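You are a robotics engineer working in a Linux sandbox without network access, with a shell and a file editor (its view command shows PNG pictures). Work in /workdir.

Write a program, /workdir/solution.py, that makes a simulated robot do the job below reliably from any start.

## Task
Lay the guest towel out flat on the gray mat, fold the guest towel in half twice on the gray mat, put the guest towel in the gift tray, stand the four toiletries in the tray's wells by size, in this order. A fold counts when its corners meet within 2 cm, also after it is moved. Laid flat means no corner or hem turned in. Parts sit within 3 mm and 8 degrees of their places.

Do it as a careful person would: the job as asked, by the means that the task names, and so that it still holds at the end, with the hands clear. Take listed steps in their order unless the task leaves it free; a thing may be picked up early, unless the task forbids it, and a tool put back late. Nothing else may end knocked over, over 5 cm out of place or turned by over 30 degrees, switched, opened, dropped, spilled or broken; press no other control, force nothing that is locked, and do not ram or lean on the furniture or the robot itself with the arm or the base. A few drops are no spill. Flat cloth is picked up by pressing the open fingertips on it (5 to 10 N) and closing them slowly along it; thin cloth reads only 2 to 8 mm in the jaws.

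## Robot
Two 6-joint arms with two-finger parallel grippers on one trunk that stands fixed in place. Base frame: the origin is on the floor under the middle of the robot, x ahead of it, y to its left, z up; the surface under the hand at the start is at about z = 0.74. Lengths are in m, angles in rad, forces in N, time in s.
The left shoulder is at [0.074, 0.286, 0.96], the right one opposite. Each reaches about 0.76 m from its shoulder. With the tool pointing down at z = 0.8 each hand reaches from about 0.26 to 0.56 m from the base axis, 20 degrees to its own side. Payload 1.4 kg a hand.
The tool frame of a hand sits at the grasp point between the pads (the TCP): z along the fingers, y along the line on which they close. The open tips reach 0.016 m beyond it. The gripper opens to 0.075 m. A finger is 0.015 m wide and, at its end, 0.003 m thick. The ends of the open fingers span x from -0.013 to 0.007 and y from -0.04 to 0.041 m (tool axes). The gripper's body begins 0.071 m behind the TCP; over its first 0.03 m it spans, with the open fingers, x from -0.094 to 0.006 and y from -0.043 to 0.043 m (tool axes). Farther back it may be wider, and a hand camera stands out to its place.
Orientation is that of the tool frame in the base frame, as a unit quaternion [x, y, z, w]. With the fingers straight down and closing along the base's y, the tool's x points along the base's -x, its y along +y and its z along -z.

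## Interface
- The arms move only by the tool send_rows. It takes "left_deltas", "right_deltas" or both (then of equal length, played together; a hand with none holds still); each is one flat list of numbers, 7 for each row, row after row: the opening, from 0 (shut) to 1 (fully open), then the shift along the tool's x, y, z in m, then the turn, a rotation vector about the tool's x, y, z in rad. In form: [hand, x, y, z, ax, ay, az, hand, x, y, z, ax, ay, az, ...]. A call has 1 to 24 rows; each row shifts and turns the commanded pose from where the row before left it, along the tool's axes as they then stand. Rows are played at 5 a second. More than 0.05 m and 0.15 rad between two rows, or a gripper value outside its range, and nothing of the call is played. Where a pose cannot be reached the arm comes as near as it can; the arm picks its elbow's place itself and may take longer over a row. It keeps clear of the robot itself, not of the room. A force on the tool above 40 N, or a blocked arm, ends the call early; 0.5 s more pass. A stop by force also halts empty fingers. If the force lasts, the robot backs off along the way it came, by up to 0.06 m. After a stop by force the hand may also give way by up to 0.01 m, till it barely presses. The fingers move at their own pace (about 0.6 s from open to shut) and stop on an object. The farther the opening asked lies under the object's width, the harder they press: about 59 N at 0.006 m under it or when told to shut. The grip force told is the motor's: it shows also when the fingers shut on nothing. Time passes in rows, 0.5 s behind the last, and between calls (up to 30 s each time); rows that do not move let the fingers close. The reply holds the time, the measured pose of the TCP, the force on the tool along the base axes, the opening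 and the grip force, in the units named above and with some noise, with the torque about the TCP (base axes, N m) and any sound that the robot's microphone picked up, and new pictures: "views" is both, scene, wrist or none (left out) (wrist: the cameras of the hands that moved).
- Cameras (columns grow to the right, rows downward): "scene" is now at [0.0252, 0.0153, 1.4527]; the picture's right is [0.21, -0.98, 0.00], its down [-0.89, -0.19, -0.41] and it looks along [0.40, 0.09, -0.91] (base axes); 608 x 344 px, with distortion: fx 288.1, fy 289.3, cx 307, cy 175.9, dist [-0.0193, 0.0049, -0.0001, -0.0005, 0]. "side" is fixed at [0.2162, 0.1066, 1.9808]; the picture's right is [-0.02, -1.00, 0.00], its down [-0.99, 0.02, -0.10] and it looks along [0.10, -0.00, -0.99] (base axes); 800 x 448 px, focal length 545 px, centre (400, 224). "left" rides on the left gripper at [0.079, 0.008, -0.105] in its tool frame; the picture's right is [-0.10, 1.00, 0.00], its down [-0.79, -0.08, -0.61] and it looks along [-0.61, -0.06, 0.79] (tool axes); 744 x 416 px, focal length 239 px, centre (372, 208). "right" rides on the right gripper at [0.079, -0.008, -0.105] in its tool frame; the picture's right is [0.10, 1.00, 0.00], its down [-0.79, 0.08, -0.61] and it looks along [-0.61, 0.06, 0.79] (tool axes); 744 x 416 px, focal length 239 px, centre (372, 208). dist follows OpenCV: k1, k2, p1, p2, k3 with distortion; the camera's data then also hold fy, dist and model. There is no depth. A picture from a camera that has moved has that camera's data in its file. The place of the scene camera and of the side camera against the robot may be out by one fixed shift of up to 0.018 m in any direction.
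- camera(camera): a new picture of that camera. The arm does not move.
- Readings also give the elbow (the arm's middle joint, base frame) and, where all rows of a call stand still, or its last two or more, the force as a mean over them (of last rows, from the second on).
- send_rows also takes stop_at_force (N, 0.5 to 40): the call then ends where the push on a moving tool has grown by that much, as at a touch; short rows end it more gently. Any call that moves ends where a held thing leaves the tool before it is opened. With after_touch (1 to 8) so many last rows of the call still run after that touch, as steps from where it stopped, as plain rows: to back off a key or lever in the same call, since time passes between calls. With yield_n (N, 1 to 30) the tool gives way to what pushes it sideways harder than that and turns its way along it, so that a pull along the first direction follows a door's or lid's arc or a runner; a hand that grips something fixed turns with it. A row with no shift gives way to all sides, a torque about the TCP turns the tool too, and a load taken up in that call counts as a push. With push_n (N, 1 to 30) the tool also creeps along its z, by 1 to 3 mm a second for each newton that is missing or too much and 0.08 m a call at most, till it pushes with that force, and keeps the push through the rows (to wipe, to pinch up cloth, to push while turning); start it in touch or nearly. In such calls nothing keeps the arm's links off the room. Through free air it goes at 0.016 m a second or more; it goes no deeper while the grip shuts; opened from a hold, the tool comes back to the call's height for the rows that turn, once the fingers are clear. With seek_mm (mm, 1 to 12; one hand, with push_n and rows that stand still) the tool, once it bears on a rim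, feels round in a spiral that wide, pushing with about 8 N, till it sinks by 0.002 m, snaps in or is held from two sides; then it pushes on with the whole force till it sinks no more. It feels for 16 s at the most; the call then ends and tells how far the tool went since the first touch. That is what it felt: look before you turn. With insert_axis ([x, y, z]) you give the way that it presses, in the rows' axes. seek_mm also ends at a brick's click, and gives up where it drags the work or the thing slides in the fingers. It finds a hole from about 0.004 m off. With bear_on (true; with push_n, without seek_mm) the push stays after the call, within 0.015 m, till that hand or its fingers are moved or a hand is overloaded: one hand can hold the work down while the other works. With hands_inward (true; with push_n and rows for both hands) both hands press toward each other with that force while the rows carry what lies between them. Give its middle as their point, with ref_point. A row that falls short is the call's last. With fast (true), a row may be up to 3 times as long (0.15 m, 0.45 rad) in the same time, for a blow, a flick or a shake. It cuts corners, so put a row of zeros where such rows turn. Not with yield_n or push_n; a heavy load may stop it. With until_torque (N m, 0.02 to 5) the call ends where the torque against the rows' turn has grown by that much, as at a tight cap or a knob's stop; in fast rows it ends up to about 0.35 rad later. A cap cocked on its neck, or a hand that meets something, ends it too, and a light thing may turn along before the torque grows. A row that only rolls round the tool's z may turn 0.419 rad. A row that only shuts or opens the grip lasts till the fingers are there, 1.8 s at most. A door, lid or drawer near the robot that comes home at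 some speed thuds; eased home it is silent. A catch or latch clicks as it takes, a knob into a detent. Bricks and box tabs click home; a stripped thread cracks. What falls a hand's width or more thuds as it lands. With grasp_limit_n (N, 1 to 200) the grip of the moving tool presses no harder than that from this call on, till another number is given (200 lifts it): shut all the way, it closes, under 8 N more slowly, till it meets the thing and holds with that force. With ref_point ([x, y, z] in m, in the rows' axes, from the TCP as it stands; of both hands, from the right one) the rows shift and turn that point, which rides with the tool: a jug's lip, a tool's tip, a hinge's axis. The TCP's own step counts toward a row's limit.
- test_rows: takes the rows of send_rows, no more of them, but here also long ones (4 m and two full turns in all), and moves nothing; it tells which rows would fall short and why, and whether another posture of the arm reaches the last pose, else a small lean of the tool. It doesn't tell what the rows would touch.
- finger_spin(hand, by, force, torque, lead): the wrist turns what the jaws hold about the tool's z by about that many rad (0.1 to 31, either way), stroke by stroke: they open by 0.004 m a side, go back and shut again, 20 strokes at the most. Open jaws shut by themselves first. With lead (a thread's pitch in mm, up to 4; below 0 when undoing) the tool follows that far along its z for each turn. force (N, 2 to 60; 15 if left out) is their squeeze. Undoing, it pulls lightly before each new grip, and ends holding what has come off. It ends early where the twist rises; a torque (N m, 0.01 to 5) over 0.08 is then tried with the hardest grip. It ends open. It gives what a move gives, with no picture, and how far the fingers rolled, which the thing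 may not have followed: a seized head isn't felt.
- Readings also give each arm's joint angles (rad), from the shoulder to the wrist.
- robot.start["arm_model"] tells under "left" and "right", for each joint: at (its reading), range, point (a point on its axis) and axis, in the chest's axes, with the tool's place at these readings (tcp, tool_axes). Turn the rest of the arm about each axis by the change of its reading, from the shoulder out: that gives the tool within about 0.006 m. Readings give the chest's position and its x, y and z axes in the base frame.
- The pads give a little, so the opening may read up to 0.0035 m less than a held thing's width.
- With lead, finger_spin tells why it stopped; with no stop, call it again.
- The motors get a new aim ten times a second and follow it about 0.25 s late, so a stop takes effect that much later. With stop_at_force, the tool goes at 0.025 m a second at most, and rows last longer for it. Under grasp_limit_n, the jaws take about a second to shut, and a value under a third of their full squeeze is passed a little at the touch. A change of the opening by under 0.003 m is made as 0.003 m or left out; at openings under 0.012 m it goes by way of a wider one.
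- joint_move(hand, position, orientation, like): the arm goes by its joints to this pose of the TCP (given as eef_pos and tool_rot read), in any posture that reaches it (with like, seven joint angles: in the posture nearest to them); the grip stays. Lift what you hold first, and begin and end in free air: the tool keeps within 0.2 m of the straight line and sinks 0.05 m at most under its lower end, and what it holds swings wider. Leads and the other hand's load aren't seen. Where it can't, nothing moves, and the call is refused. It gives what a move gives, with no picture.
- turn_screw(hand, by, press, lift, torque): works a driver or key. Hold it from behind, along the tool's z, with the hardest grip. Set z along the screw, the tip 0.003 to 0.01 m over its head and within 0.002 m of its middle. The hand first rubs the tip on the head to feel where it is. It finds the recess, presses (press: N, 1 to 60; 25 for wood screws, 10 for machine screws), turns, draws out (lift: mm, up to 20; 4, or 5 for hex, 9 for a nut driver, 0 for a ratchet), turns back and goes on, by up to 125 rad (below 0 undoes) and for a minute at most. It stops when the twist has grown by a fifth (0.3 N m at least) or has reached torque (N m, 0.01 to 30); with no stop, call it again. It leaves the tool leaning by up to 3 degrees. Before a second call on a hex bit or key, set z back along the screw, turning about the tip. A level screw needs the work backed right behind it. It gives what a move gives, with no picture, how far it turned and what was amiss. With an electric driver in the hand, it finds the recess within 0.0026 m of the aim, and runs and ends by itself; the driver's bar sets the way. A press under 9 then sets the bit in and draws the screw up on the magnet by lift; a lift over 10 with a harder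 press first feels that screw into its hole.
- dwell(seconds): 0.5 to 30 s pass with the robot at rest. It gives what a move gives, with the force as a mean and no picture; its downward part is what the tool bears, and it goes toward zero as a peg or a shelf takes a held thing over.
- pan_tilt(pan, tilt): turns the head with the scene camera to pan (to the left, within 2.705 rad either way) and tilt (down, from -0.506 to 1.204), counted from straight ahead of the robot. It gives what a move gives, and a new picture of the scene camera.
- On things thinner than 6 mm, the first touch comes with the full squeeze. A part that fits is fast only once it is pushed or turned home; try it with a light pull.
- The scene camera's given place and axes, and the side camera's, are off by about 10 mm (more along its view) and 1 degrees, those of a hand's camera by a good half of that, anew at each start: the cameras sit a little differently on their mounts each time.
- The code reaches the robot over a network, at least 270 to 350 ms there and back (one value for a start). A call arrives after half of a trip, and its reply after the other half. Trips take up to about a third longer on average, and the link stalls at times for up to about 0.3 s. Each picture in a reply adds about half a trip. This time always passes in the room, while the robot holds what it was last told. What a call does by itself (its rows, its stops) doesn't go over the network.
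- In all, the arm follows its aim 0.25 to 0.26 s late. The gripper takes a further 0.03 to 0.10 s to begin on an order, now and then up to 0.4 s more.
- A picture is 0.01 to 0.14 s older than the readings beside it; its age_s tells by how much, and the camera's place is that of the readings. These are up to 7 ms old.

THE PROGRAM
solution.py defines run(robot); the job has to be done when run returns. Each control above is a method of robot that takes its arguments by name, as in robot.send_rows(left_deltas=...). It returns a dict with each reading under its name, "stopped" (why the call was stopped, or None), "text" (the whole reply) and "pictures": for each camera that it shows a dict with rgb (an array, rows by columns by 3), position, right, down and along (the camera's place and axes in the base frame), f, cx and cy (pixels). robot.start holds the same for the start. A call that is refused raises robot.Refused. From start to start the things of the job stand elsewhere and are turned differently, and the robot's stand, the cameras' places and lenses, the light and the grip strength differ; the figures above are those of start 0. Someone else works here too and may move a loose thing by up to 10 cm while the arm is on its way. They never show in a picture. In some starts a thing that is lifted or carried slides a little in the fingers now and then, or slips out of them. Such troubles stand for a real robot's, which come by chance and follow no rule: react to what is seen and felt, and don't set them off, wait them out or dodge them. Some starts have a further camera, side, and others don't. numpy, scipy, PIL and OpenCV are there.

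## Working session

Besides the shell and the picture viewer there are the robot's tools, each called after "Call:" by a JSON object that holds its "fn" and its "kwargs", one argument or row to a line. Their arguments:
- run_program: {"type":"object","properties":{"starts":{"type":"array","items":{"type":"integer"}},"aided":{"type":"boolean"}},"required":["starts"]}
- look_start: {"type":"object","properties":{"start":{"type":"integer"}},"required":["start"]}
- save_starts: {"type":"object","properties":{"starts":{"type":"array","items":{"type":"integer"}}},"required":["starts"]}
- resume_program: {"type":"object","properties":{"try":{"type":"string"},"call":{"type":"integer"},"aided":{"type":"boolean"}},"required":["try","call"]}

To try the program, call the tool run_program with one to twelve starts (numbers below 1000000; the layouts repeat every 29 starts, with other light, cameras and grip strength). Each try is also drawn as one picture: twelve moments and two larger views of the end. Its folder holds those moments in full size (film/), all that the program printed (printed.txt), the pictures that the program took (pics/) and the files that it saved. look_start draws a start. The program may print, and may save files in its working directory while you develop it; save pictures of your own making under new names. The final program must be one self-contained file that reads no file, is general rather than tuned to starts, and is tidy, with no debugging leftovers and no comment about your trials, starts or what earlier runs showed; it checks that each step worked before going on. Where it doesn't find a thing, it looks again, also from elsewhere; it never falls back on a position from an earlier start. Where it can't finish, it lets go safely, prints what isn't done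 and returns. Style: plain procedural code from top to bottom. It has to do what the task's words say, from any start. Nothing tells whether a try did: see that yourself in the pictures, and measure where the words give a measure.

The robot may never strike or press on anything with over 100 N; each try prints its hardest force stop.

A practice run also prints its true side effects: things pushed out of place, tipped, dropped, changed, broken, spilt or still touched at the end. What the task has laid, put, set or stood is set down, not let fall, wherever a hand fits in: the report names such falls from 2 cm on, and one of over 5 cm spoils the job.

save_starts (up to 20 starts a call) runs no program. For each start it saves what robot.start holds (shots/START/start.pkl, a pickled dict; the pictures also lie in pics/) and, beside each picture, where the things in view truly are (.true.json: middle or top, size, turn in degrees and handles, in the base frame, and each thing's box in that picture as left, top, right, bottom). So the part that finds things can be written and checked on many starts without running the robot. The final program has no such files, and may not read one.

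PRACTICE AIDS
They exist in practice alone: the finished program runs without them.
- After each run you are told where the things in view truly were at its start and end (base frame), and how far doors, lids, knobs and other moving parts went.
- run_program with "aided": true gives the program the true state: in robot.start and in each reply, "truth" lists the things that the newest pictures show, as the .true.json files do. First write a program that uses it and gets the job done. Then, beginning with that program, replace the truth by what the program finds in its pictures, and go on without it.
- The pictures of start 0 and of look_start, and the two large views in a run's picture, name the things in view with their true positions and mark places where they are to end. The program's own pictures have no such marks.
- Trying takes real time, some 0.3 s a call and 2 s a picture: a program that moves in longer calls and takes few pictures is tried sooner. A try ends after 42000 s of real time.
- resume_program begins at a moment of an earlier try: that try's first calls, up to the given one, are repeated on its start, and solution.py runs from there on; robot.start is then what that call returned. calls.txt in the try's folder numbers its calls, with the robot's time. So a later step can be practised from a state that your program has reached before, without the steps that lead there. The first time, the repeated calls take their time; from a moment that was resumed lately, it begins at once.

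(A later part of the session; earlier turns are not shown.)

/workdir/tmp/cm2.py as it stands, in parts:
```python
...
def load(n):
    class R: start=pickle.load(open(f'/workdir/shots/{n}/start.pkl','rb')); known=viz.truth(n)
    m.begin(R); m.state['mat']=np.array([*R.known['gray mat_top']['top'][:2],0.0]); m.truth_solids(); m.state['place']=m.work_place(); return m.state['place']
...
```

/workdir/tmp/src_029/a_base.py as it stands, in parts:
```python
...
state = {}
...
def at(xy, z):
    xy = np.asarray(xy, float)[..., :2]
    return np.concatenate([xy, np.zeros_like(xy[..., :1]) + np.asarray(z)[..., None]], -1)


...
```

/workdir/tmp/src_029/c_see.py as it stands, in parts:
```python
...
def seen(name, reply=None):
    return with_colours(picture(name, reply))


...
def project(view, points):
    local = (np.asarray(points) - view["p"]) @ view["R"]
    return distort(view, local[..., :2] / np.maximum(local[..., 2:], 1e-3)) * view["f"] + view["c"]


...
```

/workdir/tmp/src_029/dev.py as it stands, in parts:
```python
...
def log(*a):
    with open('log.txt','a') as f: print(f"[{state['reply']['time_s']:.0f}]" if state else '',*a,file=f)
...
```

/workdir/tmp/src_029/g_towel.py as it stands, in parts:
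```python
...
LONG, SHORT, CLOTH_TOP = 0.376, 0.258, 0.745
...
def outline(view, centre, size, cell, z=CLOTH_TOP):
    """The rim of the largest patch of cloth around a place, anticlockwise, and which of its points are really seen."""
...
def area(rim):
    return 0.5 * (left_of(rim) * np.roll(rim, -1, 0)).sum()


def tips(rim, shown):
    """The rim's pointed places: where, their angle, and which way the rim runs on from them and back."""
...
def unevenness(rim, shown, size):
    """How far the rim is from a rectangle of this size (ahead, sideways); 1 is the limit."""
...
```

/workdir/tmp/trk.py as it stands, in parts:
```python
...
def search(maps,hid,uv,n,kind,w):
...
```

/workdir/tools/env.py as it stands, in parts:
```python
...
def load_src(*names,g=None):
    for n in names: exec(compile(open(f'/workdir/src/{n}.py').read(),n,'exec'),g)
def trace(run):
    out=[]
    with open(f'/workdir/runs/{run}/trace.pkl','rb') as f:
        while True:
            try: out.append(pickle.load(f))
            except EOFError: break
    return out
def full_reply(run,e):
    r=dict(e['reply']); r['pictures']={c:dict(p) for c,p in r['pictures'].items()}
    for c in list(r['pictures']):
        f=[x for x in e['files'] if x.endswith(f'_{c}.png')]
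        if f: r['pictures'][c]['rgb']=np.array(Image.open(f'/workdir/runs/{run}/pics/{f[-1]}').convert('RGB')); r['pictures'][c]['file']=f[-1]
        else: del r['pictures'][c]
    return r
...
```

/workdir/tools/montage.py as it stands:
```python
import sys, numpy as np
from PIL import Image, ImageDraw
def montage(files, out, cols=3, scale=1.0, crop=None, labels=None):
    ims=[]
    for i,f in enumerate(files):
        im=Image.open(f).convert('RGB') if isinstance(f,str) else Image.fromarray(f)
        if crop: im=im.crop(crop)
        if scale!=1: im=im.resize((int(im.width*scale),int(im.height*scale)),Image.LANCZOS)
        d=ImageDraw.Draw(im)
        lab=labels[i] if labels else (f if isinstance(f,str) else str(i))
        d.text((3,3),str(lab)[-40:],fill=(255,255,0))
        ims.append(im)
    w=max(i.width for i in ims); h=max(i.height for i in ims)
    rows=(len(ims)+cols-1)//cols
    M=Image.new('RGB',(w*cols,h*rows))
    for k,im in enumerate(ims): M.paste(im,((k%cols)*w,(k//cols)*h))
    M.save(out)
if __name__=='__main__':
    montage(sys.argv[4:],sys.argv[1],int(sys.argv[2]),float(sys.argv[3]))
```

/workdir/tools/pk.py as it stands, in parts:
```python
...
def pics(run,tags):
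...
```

```bash
cd /workdir && cat tools/ops.py; python tools/ops.py 029 depth2 high2 2>&1 | cut -c1-200 | head -110
```

```text
# ops.py RUN : corner offsets (cm; along = toward the open end, across = toward the hems) after each fold / carry
import sys,re,glob,numpy as np
for d in sorted(glob.glob(f'/workdir/runs/{sys.argv[1]}_*')):
    out=[]; order=None; w=''; way=-1 if "'way': -1" in open(d+'/log.txt').read() else 1
    for l in open(d+'/log.txt'):
        if l.startswith('  #'): continue
        if re.match(r"\[\d+\] \{",l): V=eval(l[l.index('{'):]); out.append(l.split()[0]+str({k:V.get(k) for k in sys.argv[2:]}))
        m=re.match(r"\[\d+\] how (.*)",l)
        if m: w+=' '+m[1].replace(' ','')
        m=re.match(r'\[(\d+)\] closed \w+ \[.*?\] ([\d.]+)',l)
        if m: w+=' w%.1f'%(1000*float(m[2]))
        m=re.match(r'\[\d+\] slip \[.*?\] \[(.*?)\]',l)
        if m: w+=' cant%.2f'%abs(float(m[1].split()[1]))
        if 'FLAT' in l: w=''
        if 'MISS' in l and order is not None: out.append('   MISS'+w); w=''
        m=re.match(r'\[(\d+)\] (fold1|fold2|after (?!slide)\w+) TOWEL (\[\[.*?\]\]) open \S+ top (\S+)',l)
        if not m: continue
        c=np.array(eval(m[3]))*100
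        if m[2]=='fold1':
            y=np.argsort(c[:,1]); R=y[:2][np.argsort(c[y[:2],2])]; L=y[2:][np.argsort(c[y[2:],2])]; order=[L[0],L[1],R[1],R[0]][::way]; c=c[order]
            al=(c[0]-c[3])[:2]; al/=np.linalg.norm(al); hd=np.arctan2(al[1],al[0]); M=np.array([al,[way*al[1],-way*al[0]]]).T
            out.append('   %3s fold1 stays(%+.1f %+.1f) moves(%+.1f %+.1f) top %.1f'%(m[1],*(c[1]-c[0])[:2]@M,*(c[2]-c[3])[:2]@M,float(m[4])*100-74.1)+w); w=''; continue
        c=c[order]; rest=open(d+'/log.txt').read().split(l)[-1]; p=re.match(r'\[\d+\] packet \[(.*?)\]',re.sub(r'  #.*\n','',rest))
        if p and m[2]!='held2': hd=float(p[1].split()[2])
        al=np.array([np.cos(hd),np.sin(hd)]); o=(c-c[0])[:,:2]@np.array([al,[way*al[1],-way*al[0]]]).T; D=np.linalg.norm(o[:,None]-o,axis=-1)
        out.append('   %3s %-10s al %+.1f %+.1f %+.1f  ac %+.1f %+.1f %+.1f  z %s gap %.1f span %.1f top %.1f'%(m[1],m[2],*o[1:,0],*o[1:,1],np.round(c[:,2]-c[:,2].min(),1),o[2,0]-o[3,0],D.max(),float(m[4])*100-74.1)+w); w=''
    print(d[-9:],*[o+'\n' for o in out],end='\n' if not out else '')
start2088 [15]{'depth2': 0.035, 'high2': -0.025}
    213 fold1 stays(+0.8 -0.4) moves(+0.5 +0.2) top 2.3 w4.2 w4.6
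    253 fold2      al +0.4 +1.2 -1.9  ac -0.2 -0.8 -1.0  z [0.  0.5 1.1 1.9] gap 3.1 span 3.1 top 5.3 w8.0 cant0.40
    318 after mat  al +1.1 +1.8 -0.4  ac -0.1 -1.3 -1.8  z [0.  0.2 1.2 2.5] gap 2.2 span 2.3 top 5.1 (0.0,0.027,0.05,'slip') w16.3 cant0.76
    337 after pat  al +1.0 +1.8 -0.2  ac -0.0 -1.2 -1.9  z [0.  0.2 1.  1.9] gap 2.0 span 2.2 top 4.8
    376 after mat  al +15.1 +15.2 +13.1  ac -1.9 -2.7 -3.2  z [0.6 0.  1.1 1.4] gap 2.1 span 15.4 top 5.4 (0.6,0.005,0.062,'pin') w16.7
 [376]{'depth2': 0.05, 'high2': 0.005}
    MISS w6.5 w6.8
start2119 [14]{'depth2': 0.05, 'high2': -0.025}
    206 fold1 stays(-0.0 -0.1) moves(+0.5 -0.0) top 2.4 w3.6 w6.4
    242 fold2      al +0.1 +0.8 -0.4  ac -0.2 +0.1 +0.0  z [0.  1.  2.  2.1] gap 1.2 span 1.2 top 4.4 w14.4 cant0.65
    292 after mat  al +0.6 +2.1 +0.6  ac +0.0 +0.8 +1.2  z [0.  0.6 1.3 1.9] gap 1.5 span 2.2 top 3.7 (0.6,0.005,0.062,'pin') w12.4
    310 after pat  al +0.7 +2.1 +0.7  ac +0.2 +0.9 +1.3  z [0.  0.6 1.3 1.8] gap 1.5 span 2.3 top 3.7
    346 after mat  al +9.6 +11.1 +9.6  ac -3.4 -1.7 -1.3  z [0.  0.  0.1 0.9] gap 1.5 span 11.2 top 4.3 (0.0,0.045,0.05,'slip') w12.0 cant0.75
 [346]{'depth2': 0.05, 'high2': 0.005}
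    MISS w7.6 w8.0 w6.8 w7.2 w4.8
    MISS w6.0 w6.4 w5.6 w0.0 w0.0
start2149 [19]{'depth2': 0.05, 'high2': -0.025}
    210 fold1 stays(-0.4 +0.5) moves(+0.7 -0.1) top 2.4 w5.6 w3.6
    245 fold2      al -0.4 +0.7 -2.3  ac +0.4 +0.0 +0.1  z [0.  0.5 1.2 3.2] gap 3.0 span 3.0 top 4.7 w14.4 cant0.80
    288 after mat  al +0.2 +1.6 -0.2  ac +0.7 +0.1 +0.8  z [0.  0.3 1.1 2.3] gap 1.8 span 1.9 top 4.7 (0.0,0.045,0.05,'slip') w15.2 cant0.76
    306 after pat  al +0.3 +1.5 -0.3  ac +0.8 +0.1 +0.8  z [0.  0.3 1.  2.1] gap 1.8 span 1.9 top 4.6
    344 after mat  al -1.3 -0.1 -2.1  ac +1.4 +0.9 +1.2  z [0.  0.3 0.4 2.3] gap 2.1 span 2.5 top 5.0 (0.0,0.027,0.05,'pin') w17.6
    362 after pat  al -1.3 +0.1 -1.9  ac +1.4 +0.8 +1.1  z [0.  0.2 0.4 2.1] gap 2.0 span 2.2 top 5.0
    399 after mat  al -0.3 +1.0 -0.9  ac +1.7 +0.8 +1.8  z [0.  0.5 0.8 2.1] gap 1.9 span 2.1 top 4.5 (0.6,0.005,0.062,'slip') w16.8 cant0.75
    418 after pat  al -0.5 +0.8 -1.0  ac +1.7 +0.8 +1.8  z [0.  0.3 0.7 2. ] gap 1.8 span 2.0 top 4.5
    460 after mat  al +0.2 +1.2 -0.8  ac +1.6 +0.9 +2.1  z [0.  0.8 1.2 2.3] gap 2.0 span 2.4 top 5.0 (0.3,0.015,0.062,'slip') w15.2 cant0.76
    478 after pat  al +0.2 +1.2 -0.8  ac +1.8 +1.1 +2.2  z [0.  0.6 0.9 2. ] gap 2.1 span 2.3 top 4.2
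    519 after mat  al +12.9 +14.1 +12.5  ac +1.1 +0.3 +0.7  z [0.  1.1 1.1 2.5] gap 1.6 span 14.1 top 4.4 (0.0,0.027,0.05,'slip') w16.8 cant0.76
 [519]{'depth2': 0.035, 'high2': 0.005}
    MISS w5.2 w2.4
start2180 [14]{'depth2': 0.035, 'high2': 0.005}
    752 fold1 stays(-0.3 +0.3) moves(+0.8 +0.5) top 2.3 w3.8 w3.2
    796 fold2      al -0.5 +1.2 -1.2  ac +0.5 +1.3 +1.2  z [0.  0.4 0.3 1.9] gap 2.4 span 2.4 top 4.9 w9.9 cant0.76
 [804]{'depth2': 0.05, 'high2': -0.025}
start2211 [14]{'depth2': 0.05, 'high2': 0.005}
    176 fold1 stays(+0.4 -0.2) moves(+1.4 +1.3) top 2.3 w4.7 w3.5
    216 fold2      al +0.3 -37.0 -37.4  ac -0.1 -0.4 +0.6  z [0.  0.6 1.5 0. ] gap 0.3 span 37.7 top 2.2 w9.4 cant0.60
 [223]{'depth2': 0.05, 'high2': -0.025}
    MISS w4.3 w4.3
    MISS w0.0
    MISS w7.8 w8.6 w3.5
start2241 [14]{'depth2': 0.05, 'high2': 0.005}
    209 fold1 stays(+0.0 +0.2) moves(+0.3 -0.0) top 2.4 w4.8 w4.8
    252 fold2      al -0.1 +0.8 -0.8  ac +0.3 +1.2 +0.7  z [0.  0.5 1.4 2.4] gap 1.6 span 1.7 top 4.4 w13.6 cant0.75
    300 after mat  al +1.2 +3.1 +1.9  ac +0.6 +1.7 +1.8  z [0.  0.  0.1 1.1] gap 1.2 span 3.5 top 3.5 (0.3,0.015,0.062,'slip') w13.6 cant0.76
    319 after pat  al +1.2 +3.1 +1.7  ac +0.6 +1.7 +1.9  z [0.  0.  0.2 1. ] gap 1.3 span 3.5 top 3.4
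    360 after mat  al +2.4 +4.1 +3.0  ac -3.9 -2.8 -2.1  z [0.  0.  0.2 1. ] gap 1.1 span 5.0 top 3.0 (0.0,0.027,0.05,'slip') w12.8 cant0.76
    379 after pat  al +2.5 +4.2 +3.0  ac -3.8 -2.7 -2.0  z [0.  0.  0.2 0.8] gap 1.2 span 5.0 top 3.1
    423 after mat  al +4.9 +8.9 +7.5  ac -3.7 -8.6 -7.3  z [0.  0.  0.3 1.4] gap 1.4 span 12.4 top 3.1 (0.6,0.005,0.062,'pin') w14.6
 [423]{'depth2': 0.035, 'high2': -0.025}
    MISS w7.7 w4.6 w5.3 w6.2 w6.2
start2271 [15]{'depth2': 0.035, 'high2': -0.025}
    448 fold1 stays(-0.4 -0.3) moves(+0.1 -1.5) top 2.3 w4.7 w4.7
    493 fold2      al -0.5 +0.2 -7.0  ac -0.2 -1.8 +1.8  z [0.  0.8 2.6 0.9] gap 7.2 span 8.0 top 4.8 w10.1 cant0.45
 [501]{'depth2': 0.05, 'high2': 0.005}
start2302 [14]{'depth2': 0.05, 'high2': -0.025}
    206 fold1 stays(+0.1 -0.3) moves(+0.2 +0.6) top 2.3 w3.4 w2.9
    244 fold2      al -0.0 +1.0 -2.6  ac -0.3 +0.2 +0.3  z [0.  0.6 1.8 1.9] gap 3.6 span 3.6 top 4.5 w13.1 cant0.60
    293 after mat  al -0.0 +1.0 -2.5  ac +0.9 +1.0 +3.0  z [0.  0.7 1.1 2. ] gap 3.5 span 4.0 top 4.1 (0.6,0.005,0.062,'pin') w13.1
    311 after pat  al -0.0 +0.9 -2.6  ac +0.8 +0.9 +2.8  z [0.  0.5 0.7 1.8] gap 3.5 span 4.0 top 4.0
    351 after mat  al +0.0 +1.0 -2.3  ac -0.3 -0.6 +1.0  z [0.  0.6 1.1 2. ] gap 3.3 span 3.7 top 4.0 (0.0,0.045,0.05,'slip') w14.2 cant0.76
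    370 after pat  al +0.0 +1.0 -2.3  ac -0.3 -0.6 +1.1  z [0.  0.6 1.1 1.9] gap 3.3 span 3.7 top 4.0
    413 after mat  al +0.3 +1.5 -1.3  ac -0.6 -1.7 +0.3  z [0.  0.6 1.  2.1] gap 2.8 span 3.4 top 4.2 (0.0,0.027,0.05,'pin') w16.0
    431 after pat  al +0.3 +1.5 -1.2  ac -0.6 -1.7 +0.3  z [0.  0.5 1.  2. ] gap 2.6 span 3.3 top 4.1
    473 after mat  al +1.0 +1.6 -1.2  ac -1.3 -2.6 +0.2  z [0.  0.2 0.5 1.9] gap 2.8 span 4.0 top 3.9 (0.6,0.005,0.062,'slip') w14.8 cant0.76
    493 after pat  al +1.0 +1.8 -1.1  ac -1.4 -2.7 +0.1  z [0.  0.2 0.6 1.7] gap 2.9 span 4.0 top 3.8
    534 after mat  al +1.4 +2.2 -0.7  ac -2.4 -3.5 -0.8  z [0.  0.  0.6 1.9] gap 2.9 span 4.1 top 3.3 (0.3,0.015,0.062,'slip') w13.5 cant0.76
    554 after pat  al +1.5 +2.3 -0.6  ac -2.3 -3.5 -1.0  z [0.1 0.  0.6 1.8] gap 2.8 span 4.2 top 3.3
 [554]{'depth2': 0.05, 'high2': 0.005}
start2334 [14]{'depth2': 0.05, 'high2': -0.025}
    676 fold1 stays(+0.5 -1.2) moves(+0.7 -0.3) top 2.3 w6.0 w4.8
    717 fold2      al +0.3 +2.7 +1.7  ac -1.1 +0.3 +0.9  z [0.  0.5 0.  2. ] gap 1.0 span 2.7 top 3.9 w14.9 cant0.75
 [724]{'depth2': 0.035, 'high2': 0.005}
start2365 [14]{'depth2': 0.035, 'high2': 0.005}
    206 fold1 stays(+0.2 +0.1) moves(+0.8 -0.4) top 2.2 w3.6 w3.3
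    247 fold2      al -0.0 +1.1 -1.2  ac +0.2 -0.2 -0.3  z [0.  0.6 0.9 2.5] gap 2.3 span 2.3 top 5.7 w5.1 cant0.40
    310 after mat  al +2.1 +3.2 +0.8  ac -1.5 -5.1 -4.6  z [0.  0.8 1.9 3.2] gap 2.4 span 6.0 top 3.4 (0.0,0.027,0.05,'pin') w18.6
    331 after pat  al +1.7 +2.7 +0.5  ac -1.7 -5.4 -4.9  z [0.  0.8 1.2 2.3] gap 2.2 span 6.0 top 3.2
 [331]{'depth2': 0.05, 'high2': -0.025}
start2395 [14]{'depth2': 0.05, 'high2': 0.005}
start2426 [13]{'depth2': 0.05, 'high2': 0.005}
    204 fold1 stays(+0.1 -0.6) moves(+0.4 -0.2) top 2.3 w4.5 w4.6
    243 fold2      al +0.6 +6.1 +2.1  ac -0.1 -25.1 -29.2  z [10.1 11.   0.   2.8] gap 4.0 span 29.2 top 3.3 w16.2 cant0.65
 [250]{'depth2': 0.035, 'high2': -0.025}
    MISS w4.2 w5.0 w7.2 w4.6 w7.2 w0.0 w0.0
    MISS w0.0 w3.7
```

```bash
cd /workdir && cat tools/env.py tools/fl.py tools/fake.py | head -170; cat tools/build.sh
```

```text
import sys,os,glob,pickle,json,numpy as np
sys.path.insert(0,'/workdir/tools')
from PIL import Image
from montage import montage
import viz
def load_src(*names,g=None):
    for n in names: exec(compile(open(f'/workdir/src/{n}.py').read(),n,'exec'),g)
def trace(run):
    out=[]
    with open(f'/workdir/runs/{run}/trace.pkl','rb') as f:
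        while True:
            try: out.append(pickle.load(f))
            except EOFError: break
    return out
def full_reply(run,e):
    r=dict(e['reply']); r['pictures']={c:dict(p) for c,p in r['pictures'].items()}
    for c in list(r['pictures']):
        f=[x for x in e['files'] if x.endswith(f'_{c}.png')]
        if f: r['pictures'][c]['rgb']=np.array(Image.open(f'/workdir/runs/{run}/pics/{f[-1]}').convert('RGB')); r['pictures'][c]['file']=f[-1]
        else: del r['pictures'][c]
    return r
def things(reply):
    t=reply.get('truth') or []
    return {th['name']+('_top' if 'top' in th else ''):th for th in (t if isinstance(t,list) else t['things'])}
np.set_printoptions(precision=4,suppress=True,linewidth=200)
def draw_edges(g,view,rows,window=3,im=None):
    import cv2
    im=view['rgb'].copy() if im is None else im
    px,n,off,w,inv=g['find_edges'](view,rows,window)
    for p,o,ww,i in zip(px,off,w,inv):
        if i>0: cv2.circle(im,tuple(p.round().astype(int)),1,(0,255,0) if ww>0.3 and abs(o)<1.5 else (255,255,0) if ww>0.3 else (255,0,0),-1)
    return im
# fl.py RUN_START t0 t1 : plan-view-free montage of scene looks during flattening, with what was done after each
import sys,re
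sys.path.insert(0,'/workdir/tools')
from montage import montage
from PIL import Image
import numpy as np
run,t0,t1=sys.argv[1],float(sys.argv[2]),float(sys.argv[3]); fs,labs=[],[]; last=None
for l in open(f'/workdir/runs/{run}/log.txt'):
    if l.startswith('  #'):
        f=re.findall(r"'(\d+_scene\.png)'",l)
        if f: last=f'/workdir/runs/{run}/pics/'+f[-1]
        continue
    m=re.match(r'\[(\d+)\] (\w+)(.*)',l)
    if not m or not t0<=int(m[1])<=t1: continue
    if m[2]=='look':
        fs.append(last); labs.append(m[1]+' open'+re.search(r'open (\S+)',l)[1]); print('\n'+labs[-1],end=' ')
    elif m[2]=='pair': print('pair',*m[3].split()[:3],end='; ')
    elif m[2]=='closed': print(m[3].split()[0][0]+'w%.1f'%(1000*float(re.search(r'\] ([\d.]+)',m[3])[1])),end=' ')
    elif m[2]=='stretch': print('lack%.1f'%(100*float(m[3].split()[1])),end=' ')
    elif m[2] in('anchor','spread','MISS','LOST','FLAT','anew'): print(m[2],end=' ')
    elif m[2]=='drift' and 'None' in m[3]: print('nodrift',end=' ')
print()
if len(sys.argv)>4: montage(fs,sys.argv[4],5,1.0,crop=(110,20,470,290),labels=labs)
# offline smoke test: flat-shaded pictures, perfect arms, towel follows a script
import sys,pickle,numpy as np,os,json,importlib.util,cv2,copy,time
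sys.path.insert(0,'/workdir/tools')
import viz
from scipy.spatial.transform import Rotation as Rot
class Fake:
    class Refused(Exception): pass
    def __init__(s,n,mod):
        s.start=pickle.load(open(f'/workdir/shots/{n%29}/start.pkl','rb')); s.m=mod; s.T=viz.truth(n)
        s.start['truth']=list(s.T.values()); s.r=dict(s.start); s.k=0; s.mount={}; s.releases=0; s.held=False; s.shut=False
        for h in('left','right'):
            p,R=s.pose(s.start,h); q=s.start['pictures'][h]; s.mount[h]=R.T@(np.array(q['position'])-p),R.T@np.column_stack([q['right'],q['down'],q['along']])
        s.head=dict(s.start['pictures']['scene']); s.mat=np.array(s.T['gray mat_top']['top'][:2])
    def pose(s,r,h): return np.array(r[h+'_eef_pos']),Rot.from_quat(r[h+'_tool_rot']).as_matrix()
    def towel(s):
        k=s.releases-1; m=s.m; f=lambda P:m.from_frame(np.array(P),m.state['place'])
        if k<0:
            e=pickle.load(open('/workdir/tmp/rims.pkl','rb'))[0]; o=s.mat-[0.371,0.19]; return e[4][:,:2]+o,e[2][::3]+o
        if k==0: P=f([[0.06,0.15],[0.06,-0.18],[0.3,-0.06],[0.31,0.15]]); return P[[3,0,1,2]],P
        if k==1 and s.held and s.r['left_eef_pos'][2]>0.79 and s.r['right_eef_pos'][2]>0.79 and s.r['left_grip_width']<0.01 and s.r['right_grip_width']<0.01: P=f([[0.02,0.188],[0.02,-0.188],[0.155,-0.188],[0.155,0.188]])
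        elif k==1: P=f([[0,0.188],[0,-0.188],[0.258,-0.188],[0.258,0.188]])
        elif k==2: P=f([[0.02,0.188],[0.02,-0.188],[0.15,-0.188],[0.15,0.188]])-[0,m.V['way']*0.0*(s.held and s.shut)]
        elif m.state.get('expect') is not None: P=m.from_frame(np.array([[.098,.068],[-.098,.068],[-.098,-.068],[.098,-.068]]),m.state['expect'])
        else: P=f((np.array([[0.025,0.188],[0.025,0.005],[0.155,0.005],[0.155,0.188]])-[0,0.0])*[1,m.V['way']])[::m.V['way']]
        return P,P
    def render(s,name,r):
        q=dict(s.head if name=='scene' else s.start['pictures'][name])
        if name!='scene':
            p,R=s.pose(r,name); cp,cR=s.mount[name]; A=R@cR; q.update(position=p+R@cp,right=A[:,0],down=A[:,1],along=A[:,2])
        q={k:(np.array(v) if isinstance(v,list) else v) for k,v in q.items()}
        if q.get('dist') is None: q.pop('dist',None)
        im=np.zeros_like(q['rgb']); im[:]=(200,155,105)
        def poly(P,col):
            P=np.concatenate([np.linspace(a,b,20) for a,b in zip(P,np.roll(P,-1,0))]); uv=viz.proj(q,P)-0.5; uv=np.clip(uv[np.isfinite(uv).all(1)],-9000,9000)
            if len(uv)>2: cv2.fillPoly(im,[np.round(uv*16).astype(np.int32)],col,cv2.LINE_AA,4)
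        poly(viz.rect(s.mat,[0.4,0.9],0,0.7413)[::30],(150,150,150))
        b=s.T['black prep board']; poly(viz.rect(b['centre'],b['size'],b['yaw'],0.75)[::30],(70,70,72))
        b=s.T['gift tray']; poly(viz.rect(b['centre'],b['size'],b['yaw'],0.774)[::30],(105,80,70))
        P=s.towel()[1]; poly(np.c_[P,np.full(len(P),0.745 if s.releases<4 else s.m.ground(P.mean(0))+0.015)],(160,135,200))
        if name!='scene':
            for side in(1,-1):
                uv=viz.proj(q,p+s.m.finger_points(r[name+'_grip_width']+0.002,side)@R.T)-0.5; cv2.fillConvexPoly(im,cv2.convexHull(np.round(uv).astype(np.int32)),(35,35,35))
        q['rgb']=im; return q
    def done(s,r,cams):
        r['pictures']={c:s.render(c,r) for c in cams}; t=copy.deepcopy(s.start['truth'])
        for x in t:
            if x['name']=='guest towel': x['own_corners']=np.c_[s.towel()[0],np.full(4,0.743)].tolist(); x['lies_open']=1.0 if s.releases==2 else 0.4
        r['truth']=t; s.r=r; return r
    def pan_tilt(s,pan,tilt):
        a=np.array([np.cos(pan)*np.cos(tilt),np.sin(pan)*np.cos(tilt),-np.sin(tilt)]); r=np.array([np.sin(pan),-np.cos(pan),0])
        s.head.update(along=a,right=r,down=np.cross(a,r)); return s.done(dict(s.r),['scene'])
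    def camera(s,camera): return s.done(dict(s.r),[camera])
    def send_rows(s,**k):
        r=dict(s.r); lim=3 if k.get('fast') else 1; s.k+=1; hs=[h for h in('left','right') if h+'_deltas' in k]; r['stopped']=None; r['text']=''
        for h in hs:
            p,R=s.pose(r,h)
            rows=np.array(k[h+'_deltas']).reshape(-1,7); assert 1<=len(rows)<=24
            bad=9;room=9
            for row in rows:
                assert np.linalg.norm(row[1:4])<=0.05*lim+1e-9 and np.linalg.norm(row[4:])<=0.15*lim+1e-9
                p=p+R@row[1:4];R=R@Rot.from_rotvec(row[4:]).as_matrix()
                bad=min(bad,s.m.reach_margin(h,p,R)); room=min(room,s.m.clearance(p+s.m.hand_points(h,row[0]*0.075)@R.T).min())
            if bad<0 or room<0: print('  call',s.k,h,'margin',round(float(bad),3),'room',round(float(room),3),p.round(3),s.m.joint_angles(h,p,R)[0].round(1))
            if 'push_n' in k: p=p+R[:,2]*(0.7445-p[2]-0.016*R[2,2])/R[2,2]; s.held=True
            r[h+'_eef_pos']=p.tolist();r[h+'_tool_rot']=Rot.from_matrix(R).as_quat().tolist();r[h+'_grip_width']=max(0.005,row[0]*0.075)
        if s.held and 'push_n' not in k and row[0]>0.1 and all(r[h+'_grip_width']>0.01 for h in('left','right')) and s.shut: s.held=False; s.releases+=1
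        s.shut=any(r[h+'_grip_width']<0.01 for h in('left','right'))
        r['time_s']+=len(rows)*0.2+0.9
        return s.done(r,{'wrist':hs,'scene':['scene'],'both':hs+['scene']}.get(k.get('views'),[]))
for n in map(int,sys.argv[1:]):
    d=f'/workdir/tmp/fake_start{n}'; os.system(f'rm -rf {d}; mkdir -p {d}/pics'); os.chdir(d); t0=time.time()
    sp=importlib.util.spec_from_file_location('sol','/workdir/solution.py');m=importlib.util.module_from_spec(sp);sp.loader.exec_module(m)
    f=Fake(n,m); m.run(f); print(n,'ok sim',round(f.r['time_s']),'calls',f.k,'real',round(time.time()-t0)); sys.stdout.flush(); os.system('grep -E "${PAT:-MISS}" log.txt | grep -v TOWEL | grep -v "^  #" | head -20')
#!/bin/bash
cd /workdir; cat $(for n in "$@"; do echo src/$n.py; done) > solution.py; python -m py_compile solution.py && wc -l solution.py
```

```bash
cd /workdir && cat tools/pk.py tools/montage.py; grep -E "top4|diag4|fold2 |peek|png" runs/029_start2119/log.txt | sed -n 1,400p | grep -B3 -A6 "fold2 TOWEL" | cut -c1-220
```

```text
# pictures taken just before given tags: pk.py RUN tag1,tag2 [max]
import sys,re
def pics(run,tags):
    out=[]; last=[]
    for l in open(f'/workdir/runs/{run}/log.txt'):
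        if l.startswith('  #'):
            f=re.findall(r"'(\d+_\w+\.png)'",l); n=int(l.split()[0][1:])
            if f: last=f
        m=re.match(r'\[(\d+)\] ([\w ]+?) TOWEL',l)
        if m and m.group(2) in tags: out.append((m.group(2),n,[f'/workdir/runs/{run}/pics/'+x for x in last]))
    return out
import sys, numpy as np
from PIL import Image, ImageDraw
def montage(files, out, cols=3, scale=1.0, crop=None, labels=None):
    ims=[]
    for i,f in enumerate(files):
        im=Image.open(f).convert('RGB') if isinstance(f,str) else Image.fromarray(f)
        if crop: im=im.crop(crop)
        if scale!=1: im=im.resize((int(im.width*scale),int(im.height*scale)),Image.LANCZOS)
        d=ImageDraw.Draw(im)
        lab=labels[i] if labels else (f if isinstance(f,str) else str(i))
        d.text((3,3),str(lab)[-40:],fill=(255,255,0))
        ims.append(im)
    w=max(i.width for i in ims); h=max(i.height for i in ims)
    rows=(len(ims)+cols-1)//cols
    M=Image.new('RGB',(w*cols,h*rows))
    for k,im in enumerate(ims): M.paste(im,((k%cols)*w,(k//cols)*h))
    M.save(out)
if __name__=='__main__':
    montage(sys.argv[4:],sys.argv[1],int(sys.argv[2]),float(sys.argv[3]))
  #92 t=232.2 real=548 send_rows {'left_deltas': 8, 'views': 'wrist'} l [0.3921, 0.2003, 0.7866] F[-0.7, 0.9, 2.6] w0.0132 g8.3   ['118_left.png']
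  #93 t=235.4 real=559 send_rows {'left_deltas': 8, 'views': 'wrist'} l [0.3902, 0.2036, 0.775] F[-0.9, -1.8, -1.9] w0.02 g0.1   ['120_left.png']
  #96 t=None real=571 camera {'camera': 'scene'}   ['123_scene.png']
[242] fold2 TOWEL [[0.419, 0.173, 0.764], [0.42, 0.161, 0.763], [0.417, 0.168, 0.753], [0.419, 0.169, 0.743]] open 0.27 top 0.785 edges [0.012 0.013 0.01  0.021] diag [0.012 0.022]
[242] peek top left 0 0.12 [ 1.5225 -0.     -0.1   ]
  #97 t=245.6 real=574 send_rows {'left_deltas': 13, 'fast': True, 'views': 'wrist'} l [0.4493, 0.22, 0.8016] F[-0.2, -0.9, 1.8] w0.0752 g0.1   ['124_left.png']
[246] top4 TOWEL [[0.419, 0.173, 0.764], [0.42, 0.161, 0.763], [0.417, 0.168, 0.753], [0.419, 0.169, 0.743]] open 0.27 top 0.785 edges [0.012 0.013 0.01  0.021] diag [0.012 0.022]
[246] peek diag left 0.03 0.17 [1.4776 0.3    0.    ]
  #98 t=248.4 real=576 send_rows {'left_deltas': 9, 'fast': True, 'views': 'wrist'} l [0.4659, 0.1932, 0.8107] F[-11.1, 1.8, 0.8] w0.0752 g0.1   ['125_left.png']
[248] diag4 TOWEL [[0.419, 0.173, 0.764], [0.42, 0.161, 0.763], [0.417, 0.168, 0.753], [0.419, 0.169, 0.743]] open 0.27 top 0.785 edges [0.012 0.013 0.01  0.021] diag [0.012 0.022]
```

View /workdir/start0/pics/000_side.png

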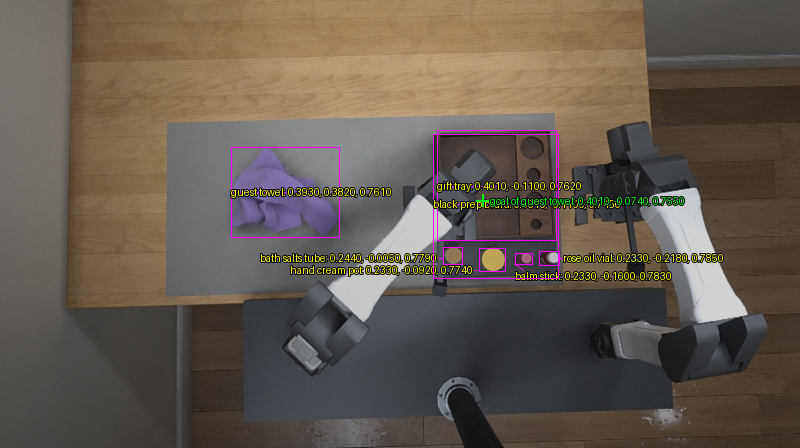

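```bash
cd /workdir && python - <<'E'
import sys; sys.path.insert(0,'tools')
from pk import pics
from montage import montage
fs=[];labs=[]
for r in ['2119','2241','2149','2302','2365','2088']:
    p=pics('029_start'+r,['top4','diag4'])[:2]
    for t,n,f in p: fs.append(f[-1]); labs.append(r+' '+t)
montage(fs,'tmp/m.png',4,0.85,crop=(150,20,600,380),labels=labs)
E
```

```text
(no output)
```

View /workdir/tmp/m.png

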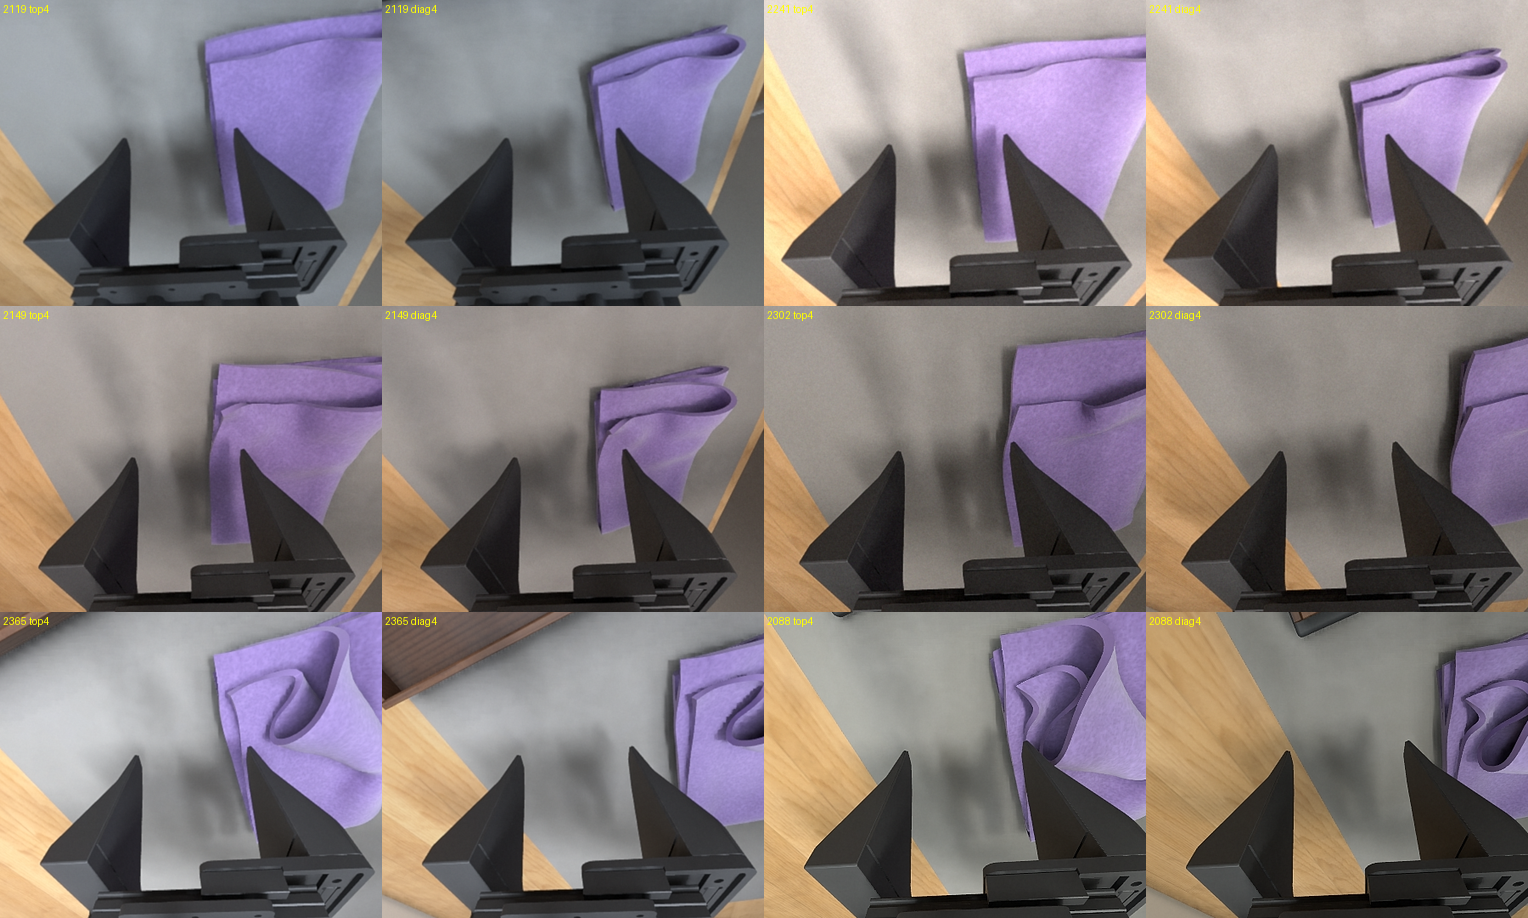

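```bash
cd /workdir && sed -n 1,229p src/c_see.py | grep -nE "^def |^[A-Z_, ]+ =" ; cat > tools/looks.py <<'E'
# looks.py RUNS : dataset of flattening looks (rim, shown, true corners, place, what came before) -> tmp/looks.pkl
import sys,re,glob,pickle,os
sys.path.insert(0,'/workdir/tools')
from env import *
g=globals(); load_src('a_base','b_move','c_see','d_survey','e_tray','f_hand','g_towel',g=g)
out=pickle.load(open('/workdir/tmp/looks.pkl','rb')) if os.path.exists('/workdir/tmp/looks.pkl') else []
have={o['run'] for o in out}
for d in sorted(sum((glob.glob(f'/workdir/runs/{r}_*') for r in sys.argv[1:]),[])):
    run=os.path.basename(d)
    if run in have: continue
    tr={e['n']:e for e in trace(run)}; last=None; prev='start'; place=None; reply={}
    full={}
    cur={}
    for n in sorted(tr):
        cur={**cur,**tr[n]['reply']}; full[n]=cur
    for l in open(d+'/log.txt'):
        if l.startswith('  #'):
            if '_scene.png' in l: last=int(l.split()[0][1:])
            continue
        m=re.match(r'\[(\d+)\] (\w+)(.*)',l)
        if not m: continue
        if m[2]=='place' and '(' not in m[3]: place=np.array(m[3].strip(' []').split(),float)
        if m[2]=='anchor': prev='swing'
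        if m[2]=='spread': prev='spread'
        if m[2] in('MISS','FLAT'): prev=m[2]
        if m[2]=='look' and 'TOWEL' in l:
            e=tr[last]; state.clear(); state.update(e['st']); r={**full[last],**full_reply(run,e)}; state['reply']=r
            v=seen('scene',r); rim,shown=outline(v,state['mat'][:2],0.6,0.002)
            c=np.array(eval(re.search(r'TOWEL (\[\[.*?\]\])',l)[1]))
            out.append(dict(run=run,t=int(m[1]),rim=rim,shown=shown,c=c,place=place,prev=prev,file=r['pictures']['scene']['file'],st={k:e['st'][k] for k in('error','mat','solids','head')},n=last)); prev='none'
pickle.dump(out,open('/workdir/tmp/looks.pkl','wb')); print(len(out))
E
rm -f tmp/looks.pkl; time python tools/looks.py 027 028 029; grep -n "def seen" -A32 src/c_see.py
```

```text
4:LIGHT, WARM, TRAY = range(3)
5:FINGER = np.array([[0.007, 0, 0.016], [-0.007, 0, 0.016], [0.007, 0.003, 0.016], [-0.007, 0.003, 0.016],
8:NEAR_TIP = np.array([0.007, 0.0, 0.015])
11:def picture(name, reply=None):
26:def placed(view, error=None):
39:def nudged(view, change):
48:def look(name):
54:def seen(name, reply=None):
58:def distort(view, xy):
69:def project(view, points):
74:def rays(view, pixels):
82:def on_level(view, pixels, z):
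87:def sample(image, pixels, outside=0.0):
92:def covered(view, points):
100:def grown(mask, pixels):
105:def finger_points(jaw, side):
109:def ramp(value, low, high):
113:def with_colours(view):
133:def fingertip_pixels(rgb):
153:def mount_error(view):
168:def edge(points, tangents, falling, channel, shown=True):
175:def straight_edge(a, b, falling, channel, shown=True, count=24):
179:def find_edges(view, rows, window):
202:def fit_outlines(sights, x, spread, windows, centre=None):
260
54:def seen(name, reply=None):
55-    return with_colours(picture(name, reply))
56-
57-
58-def distort(view, xy):
59-    if view["dist"] is None:
60-        return xy
61-    k1, k2, p1, p2, k3 = view["dist"]
62-    x, y = xy[..., 0], xy[..., 1]
63-    r = np.minimum(x * x + y * y, 4.0)
64-    gain = 1 + r * (k1 + r * (k2 + r * k3))
65-    return np.stack([x * gain + 2 * p1 * x * y + p2 * (r + 2 * x * x),
66-                     y * gain + 2 * p2 * x * y + p1 * (r + 2 * y * y)], -1)
67-
68-
69-def project(view, points):
70-    local = (np.asarray(points) - view["p"]) @ view["R"]
71-    return distort(view, local[..., :2] / np.maximum(local[..., 2:], 1e-3)) * view["f"] + view["c"]
72-
73-
74-def rays(view, pixels):
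75-    shown = (np.asarray(pixels, float) - view["c"]) / view["f"]
76-    xy = shown
77-    for _ in range(4):
78-        xy = xy + shown - distort(view, xy)
79-    return np.concatenate([xy, np.ones_like(xy[..., :1])], -1) @ view["R"].T
80-
81-
82-def on_level(view, pixels, z):
83-    d = rays(view, pixels)
84-    return view["p"] + d * (z - view["p"][2]) / np.minimum(d[..., 2:], -1e-3)
85-
86-
real	0m17.721s
user	0m15.247s
sys	0m1.999s
```

```bash
cd /workdir && sed -n 1,56p src/c_see.py; sed -n 109,132p src/c_see.py; cat > tools/lk.py <<'E'
# lk.py OUT first count : plan views of non-initial, non-flat looks with true corners (letters) and tips (circles)
import sys,pickle,cv2
sys.path.insert(0,'/workdir/tools')
from env import *
g=globals(); load_src('a_base','b_move','c_see','d_survey','e_tray','f_hand','g_towel',g=g)
L=pickle.load(open('/workdir/tmp/looks.pkl','rb'))
def plan(o,S=0.0021):
    e={x['n']:x for x in trace(o['run'])}; cur={}
    for n in sorted(e):
        if n<=o['n']: cur={**cur,**e[n]['reply']}
    state.clear(); state.update(e[o['n']]['st']); r={**cur,**full_reply(o['run'],e[o['n']])}; state['reply']=r; v=seen('scene',r)
    m=(o['rim'].min(0)+o['rim'].max(0))/2; i,j=np.mgrid[0:200,0:240]; P=np.stack([m[0]+(100-i)*S,m[1]+(120-j)*S],-1)
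    px=project(v,at(P,0.748)).astype(np.float32); im=cv2.remap(v['rgb'],px[...,0],px[...,1],cv2.INTER_CUBIC).copy()
    f=lambda p:(int(120-(p[1]-m[1])/S),int(100-(p[0]-m[0])/S))
    for t in tips(o['rim'],o['shown']): cv2.circle(im,f(t['at']),4,(255,255,0),1)
    for k,c in enumerate(o['c']): cv2.circle(im,f(c),2,(255,0,0),-1); cv2.putText(im,'ABCD'[k],f(c),0,0.45,(0,80,0),2)
    return im
if __name__=='__main__':
    sel=[o for o in L if o['prev'] not in('start','FLAT') and o['rim'] is not None and unevenness(o['rim'],o['shown'],np.array([SHORT,LONG])).max()>1 and eval(sys.argv[4] if len(sys.argv)>4 else 'True')]
    print(len(sel)); sel=sel[int(sys.argv[2]):][:int(sys.argv[3])]
    montage([plan(o) for o in sel],sys.argv[1],7,1.0,labels=['%s %d %s %.2f'%(o['run'][1:3]+o['run'][9:],o['t'],o['prev'],area(o['rim'])/LONG/SHORT) for o in sel])
E
python tools/lk.py tmp/m.png 0 35 "o['run']<'029'"
```

```text
# ---------------------------------------------------------------- cameras

LIGHT, WARM, TRAY = range(3)
FINGER = np.array([[0.007, 0, 0.016], [-0.007, 0, 0.016], [0.007, 0.003, 0.016], [-0.007, 0.003, 0.016],
                   [0.003, 0.009, -0.007], [0.014, 0, -0.066], [0.01, 0.024, -0.066],
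                   [-0.06, 0, -0.058], [-0.05, 0.024, -0.066]])
NEAR_TIP = np.array([0.007, 0.0, 0.015])


def picture(name, reply=None):
    """A picture with its camera's data, as the robot tells them."""
    reply = reply or state["reply"]
    shown = reply["pictures"][name]
    view = dict(name=name, rgb=shown["rgb"], dist=shown.get("dist"),
                f=np.array([shown["f"], shown.get("fy", shown["f"])]), c=np.array([shown["cx"], shown["cy"]]) - 0.5)
    p, R = np.array(shown["position"], float), np.column_stack([shown["right"], shown["down"], shown["along"]])
    if name in HANDS:
        tool_p, tool_R = view["reading"] = reading(name, reply)
        view.update(lines=joint_lines(name, tool_p, tool_R), jaw=reply[name + "_grip_width"])
        p, R = tool_R.T @ (p - tool_p), tool_R.T @ R
    view["told"] = p, R
    return placed(view)


def placed(view, error=None):
    """The picture with its camera put where it really is."""
    name, (p, R) = view["name"], view["told"]
    if name not in HANDS:
        error = state["head"] if error is None else error
        return {**view, "p": p + error[3:], "R": turn(error[:3]) @ R}
    error = state["error"][name] if error is None else error
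    tool_p, tool_R = true_pose(name, *view["reading"], error, view["lines"])
    askew = turn(error[10:])
    p = NEAR_TIP + askew @ (p + state["mount"][name] - NEAR_TIP)
    return {**view, "p": tool_p + tool_R @ p, "R": tool_R @ askew @ R, "tool": (tool_p, tool_R)}


def nudged(view, change):
    """The picture with its camera, and its hand, turned about the camera and shifted."""
    askew = turn(change[:3])
    moved = {**view, "p": view["p"] + change[3:], "R": askew @ view["R"]}
    if "tool" in view:
        moved["tool"] = moved["p"] + askew @ (view["tool"][0] - view["p"]), askew @ view["tool"][1]
    return moved


def look(name):
    """A new picture, with its colours worked out."""
    state["reply"] = {**state["reply"], **state["robot"].camera(camera=name)}
    return seen(name)


def seen(name, reply=None):
    return with_colours(picture(name, reply))

def ramp(value, low, high):
    return np.clip((value - low) / (high - low), 0, 1)


def with_colours(view):
    """Add lightness, red and yellow tint (zero on the mat), and what the camera's own hand hides."""
    level = np.log(cv2.GaussianBlur(view["rgb"].astype(np.float32), (0, 0), 0.7) + 6)
    light, red, yellow = level.mean(2), level[..., 0] - level[..., 1], level[..., 1] - level[..., 2]
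    gray = (np.hypot(red, yellow) < 0.17) & (light >= np.median(light))
    guess = (np.median(red[gray]), np.median(yellow[gray])) if gray.any() else (0.0, 0.0)
    cast = state["cast"].get(view["name"], guess)
    red, yellow = red - cast[0], yellow - cast[1]
    hidden = np.zeros(light.shape, bool)
    if view["name"] in HANDS:
        p, R = view["tool"]
        body = np.array([[0.006, y, z] for y in (-0.05, 0.05) for z in (-0.058, -0.11)])
        for part in (finger_points(view["jaw"], 1), finger_points(view["jaw"], -1), body):
            hidden |= covered(view, p + part @ R.T)
        hidden = grown(hidden, 4)
    brown = ramp(red, 0.06, 0.16) * ramp(1.1 * red - yellow, -0.02, 0.06) * ramp(yellow, -0.02, 0.04)
    maps = [light, 1.5 * np.clip(yellow, 0, 0.6), cv2.GaussianBlur(brown, (0, 0), 0.7)]
    return {**view, "light": light, "red": red, "yellow": yellow, "cast": cast, "hidden": hidden, "maps": maps}


70
```

View /workdir/tmp/m.png

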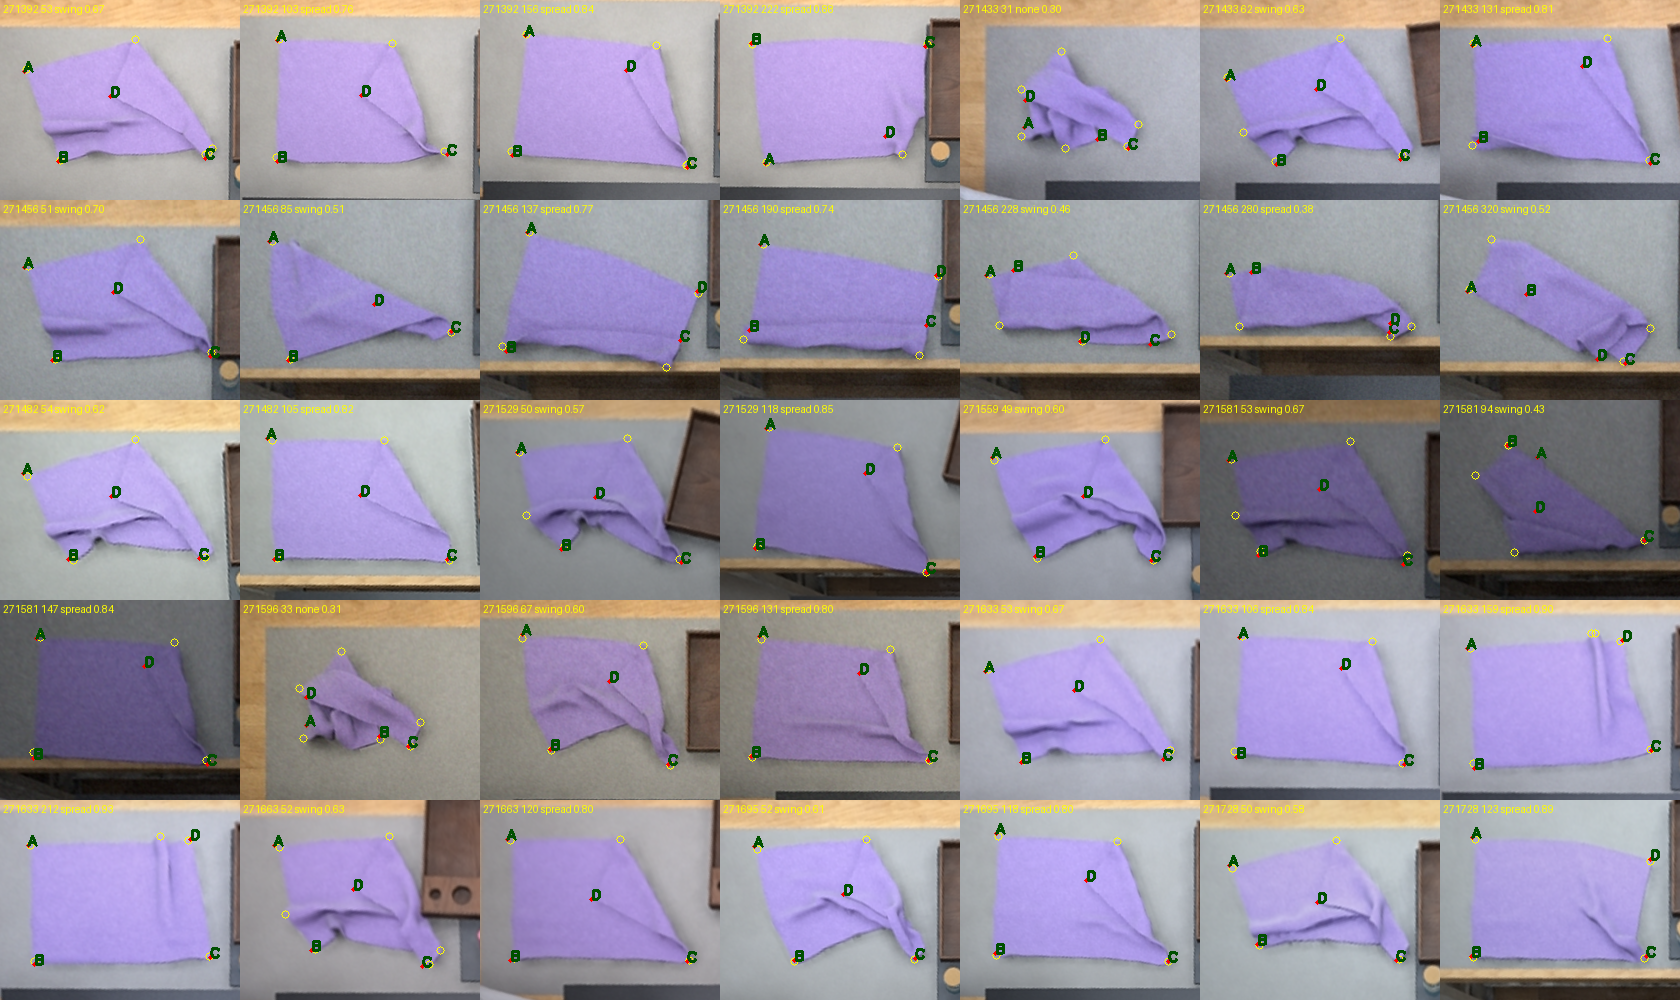

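```bash
cd /workdir && python tools/lk.py tmp/m.png 0 49 "o['run']>'029' and o['t']>125"
```

```text
93
```

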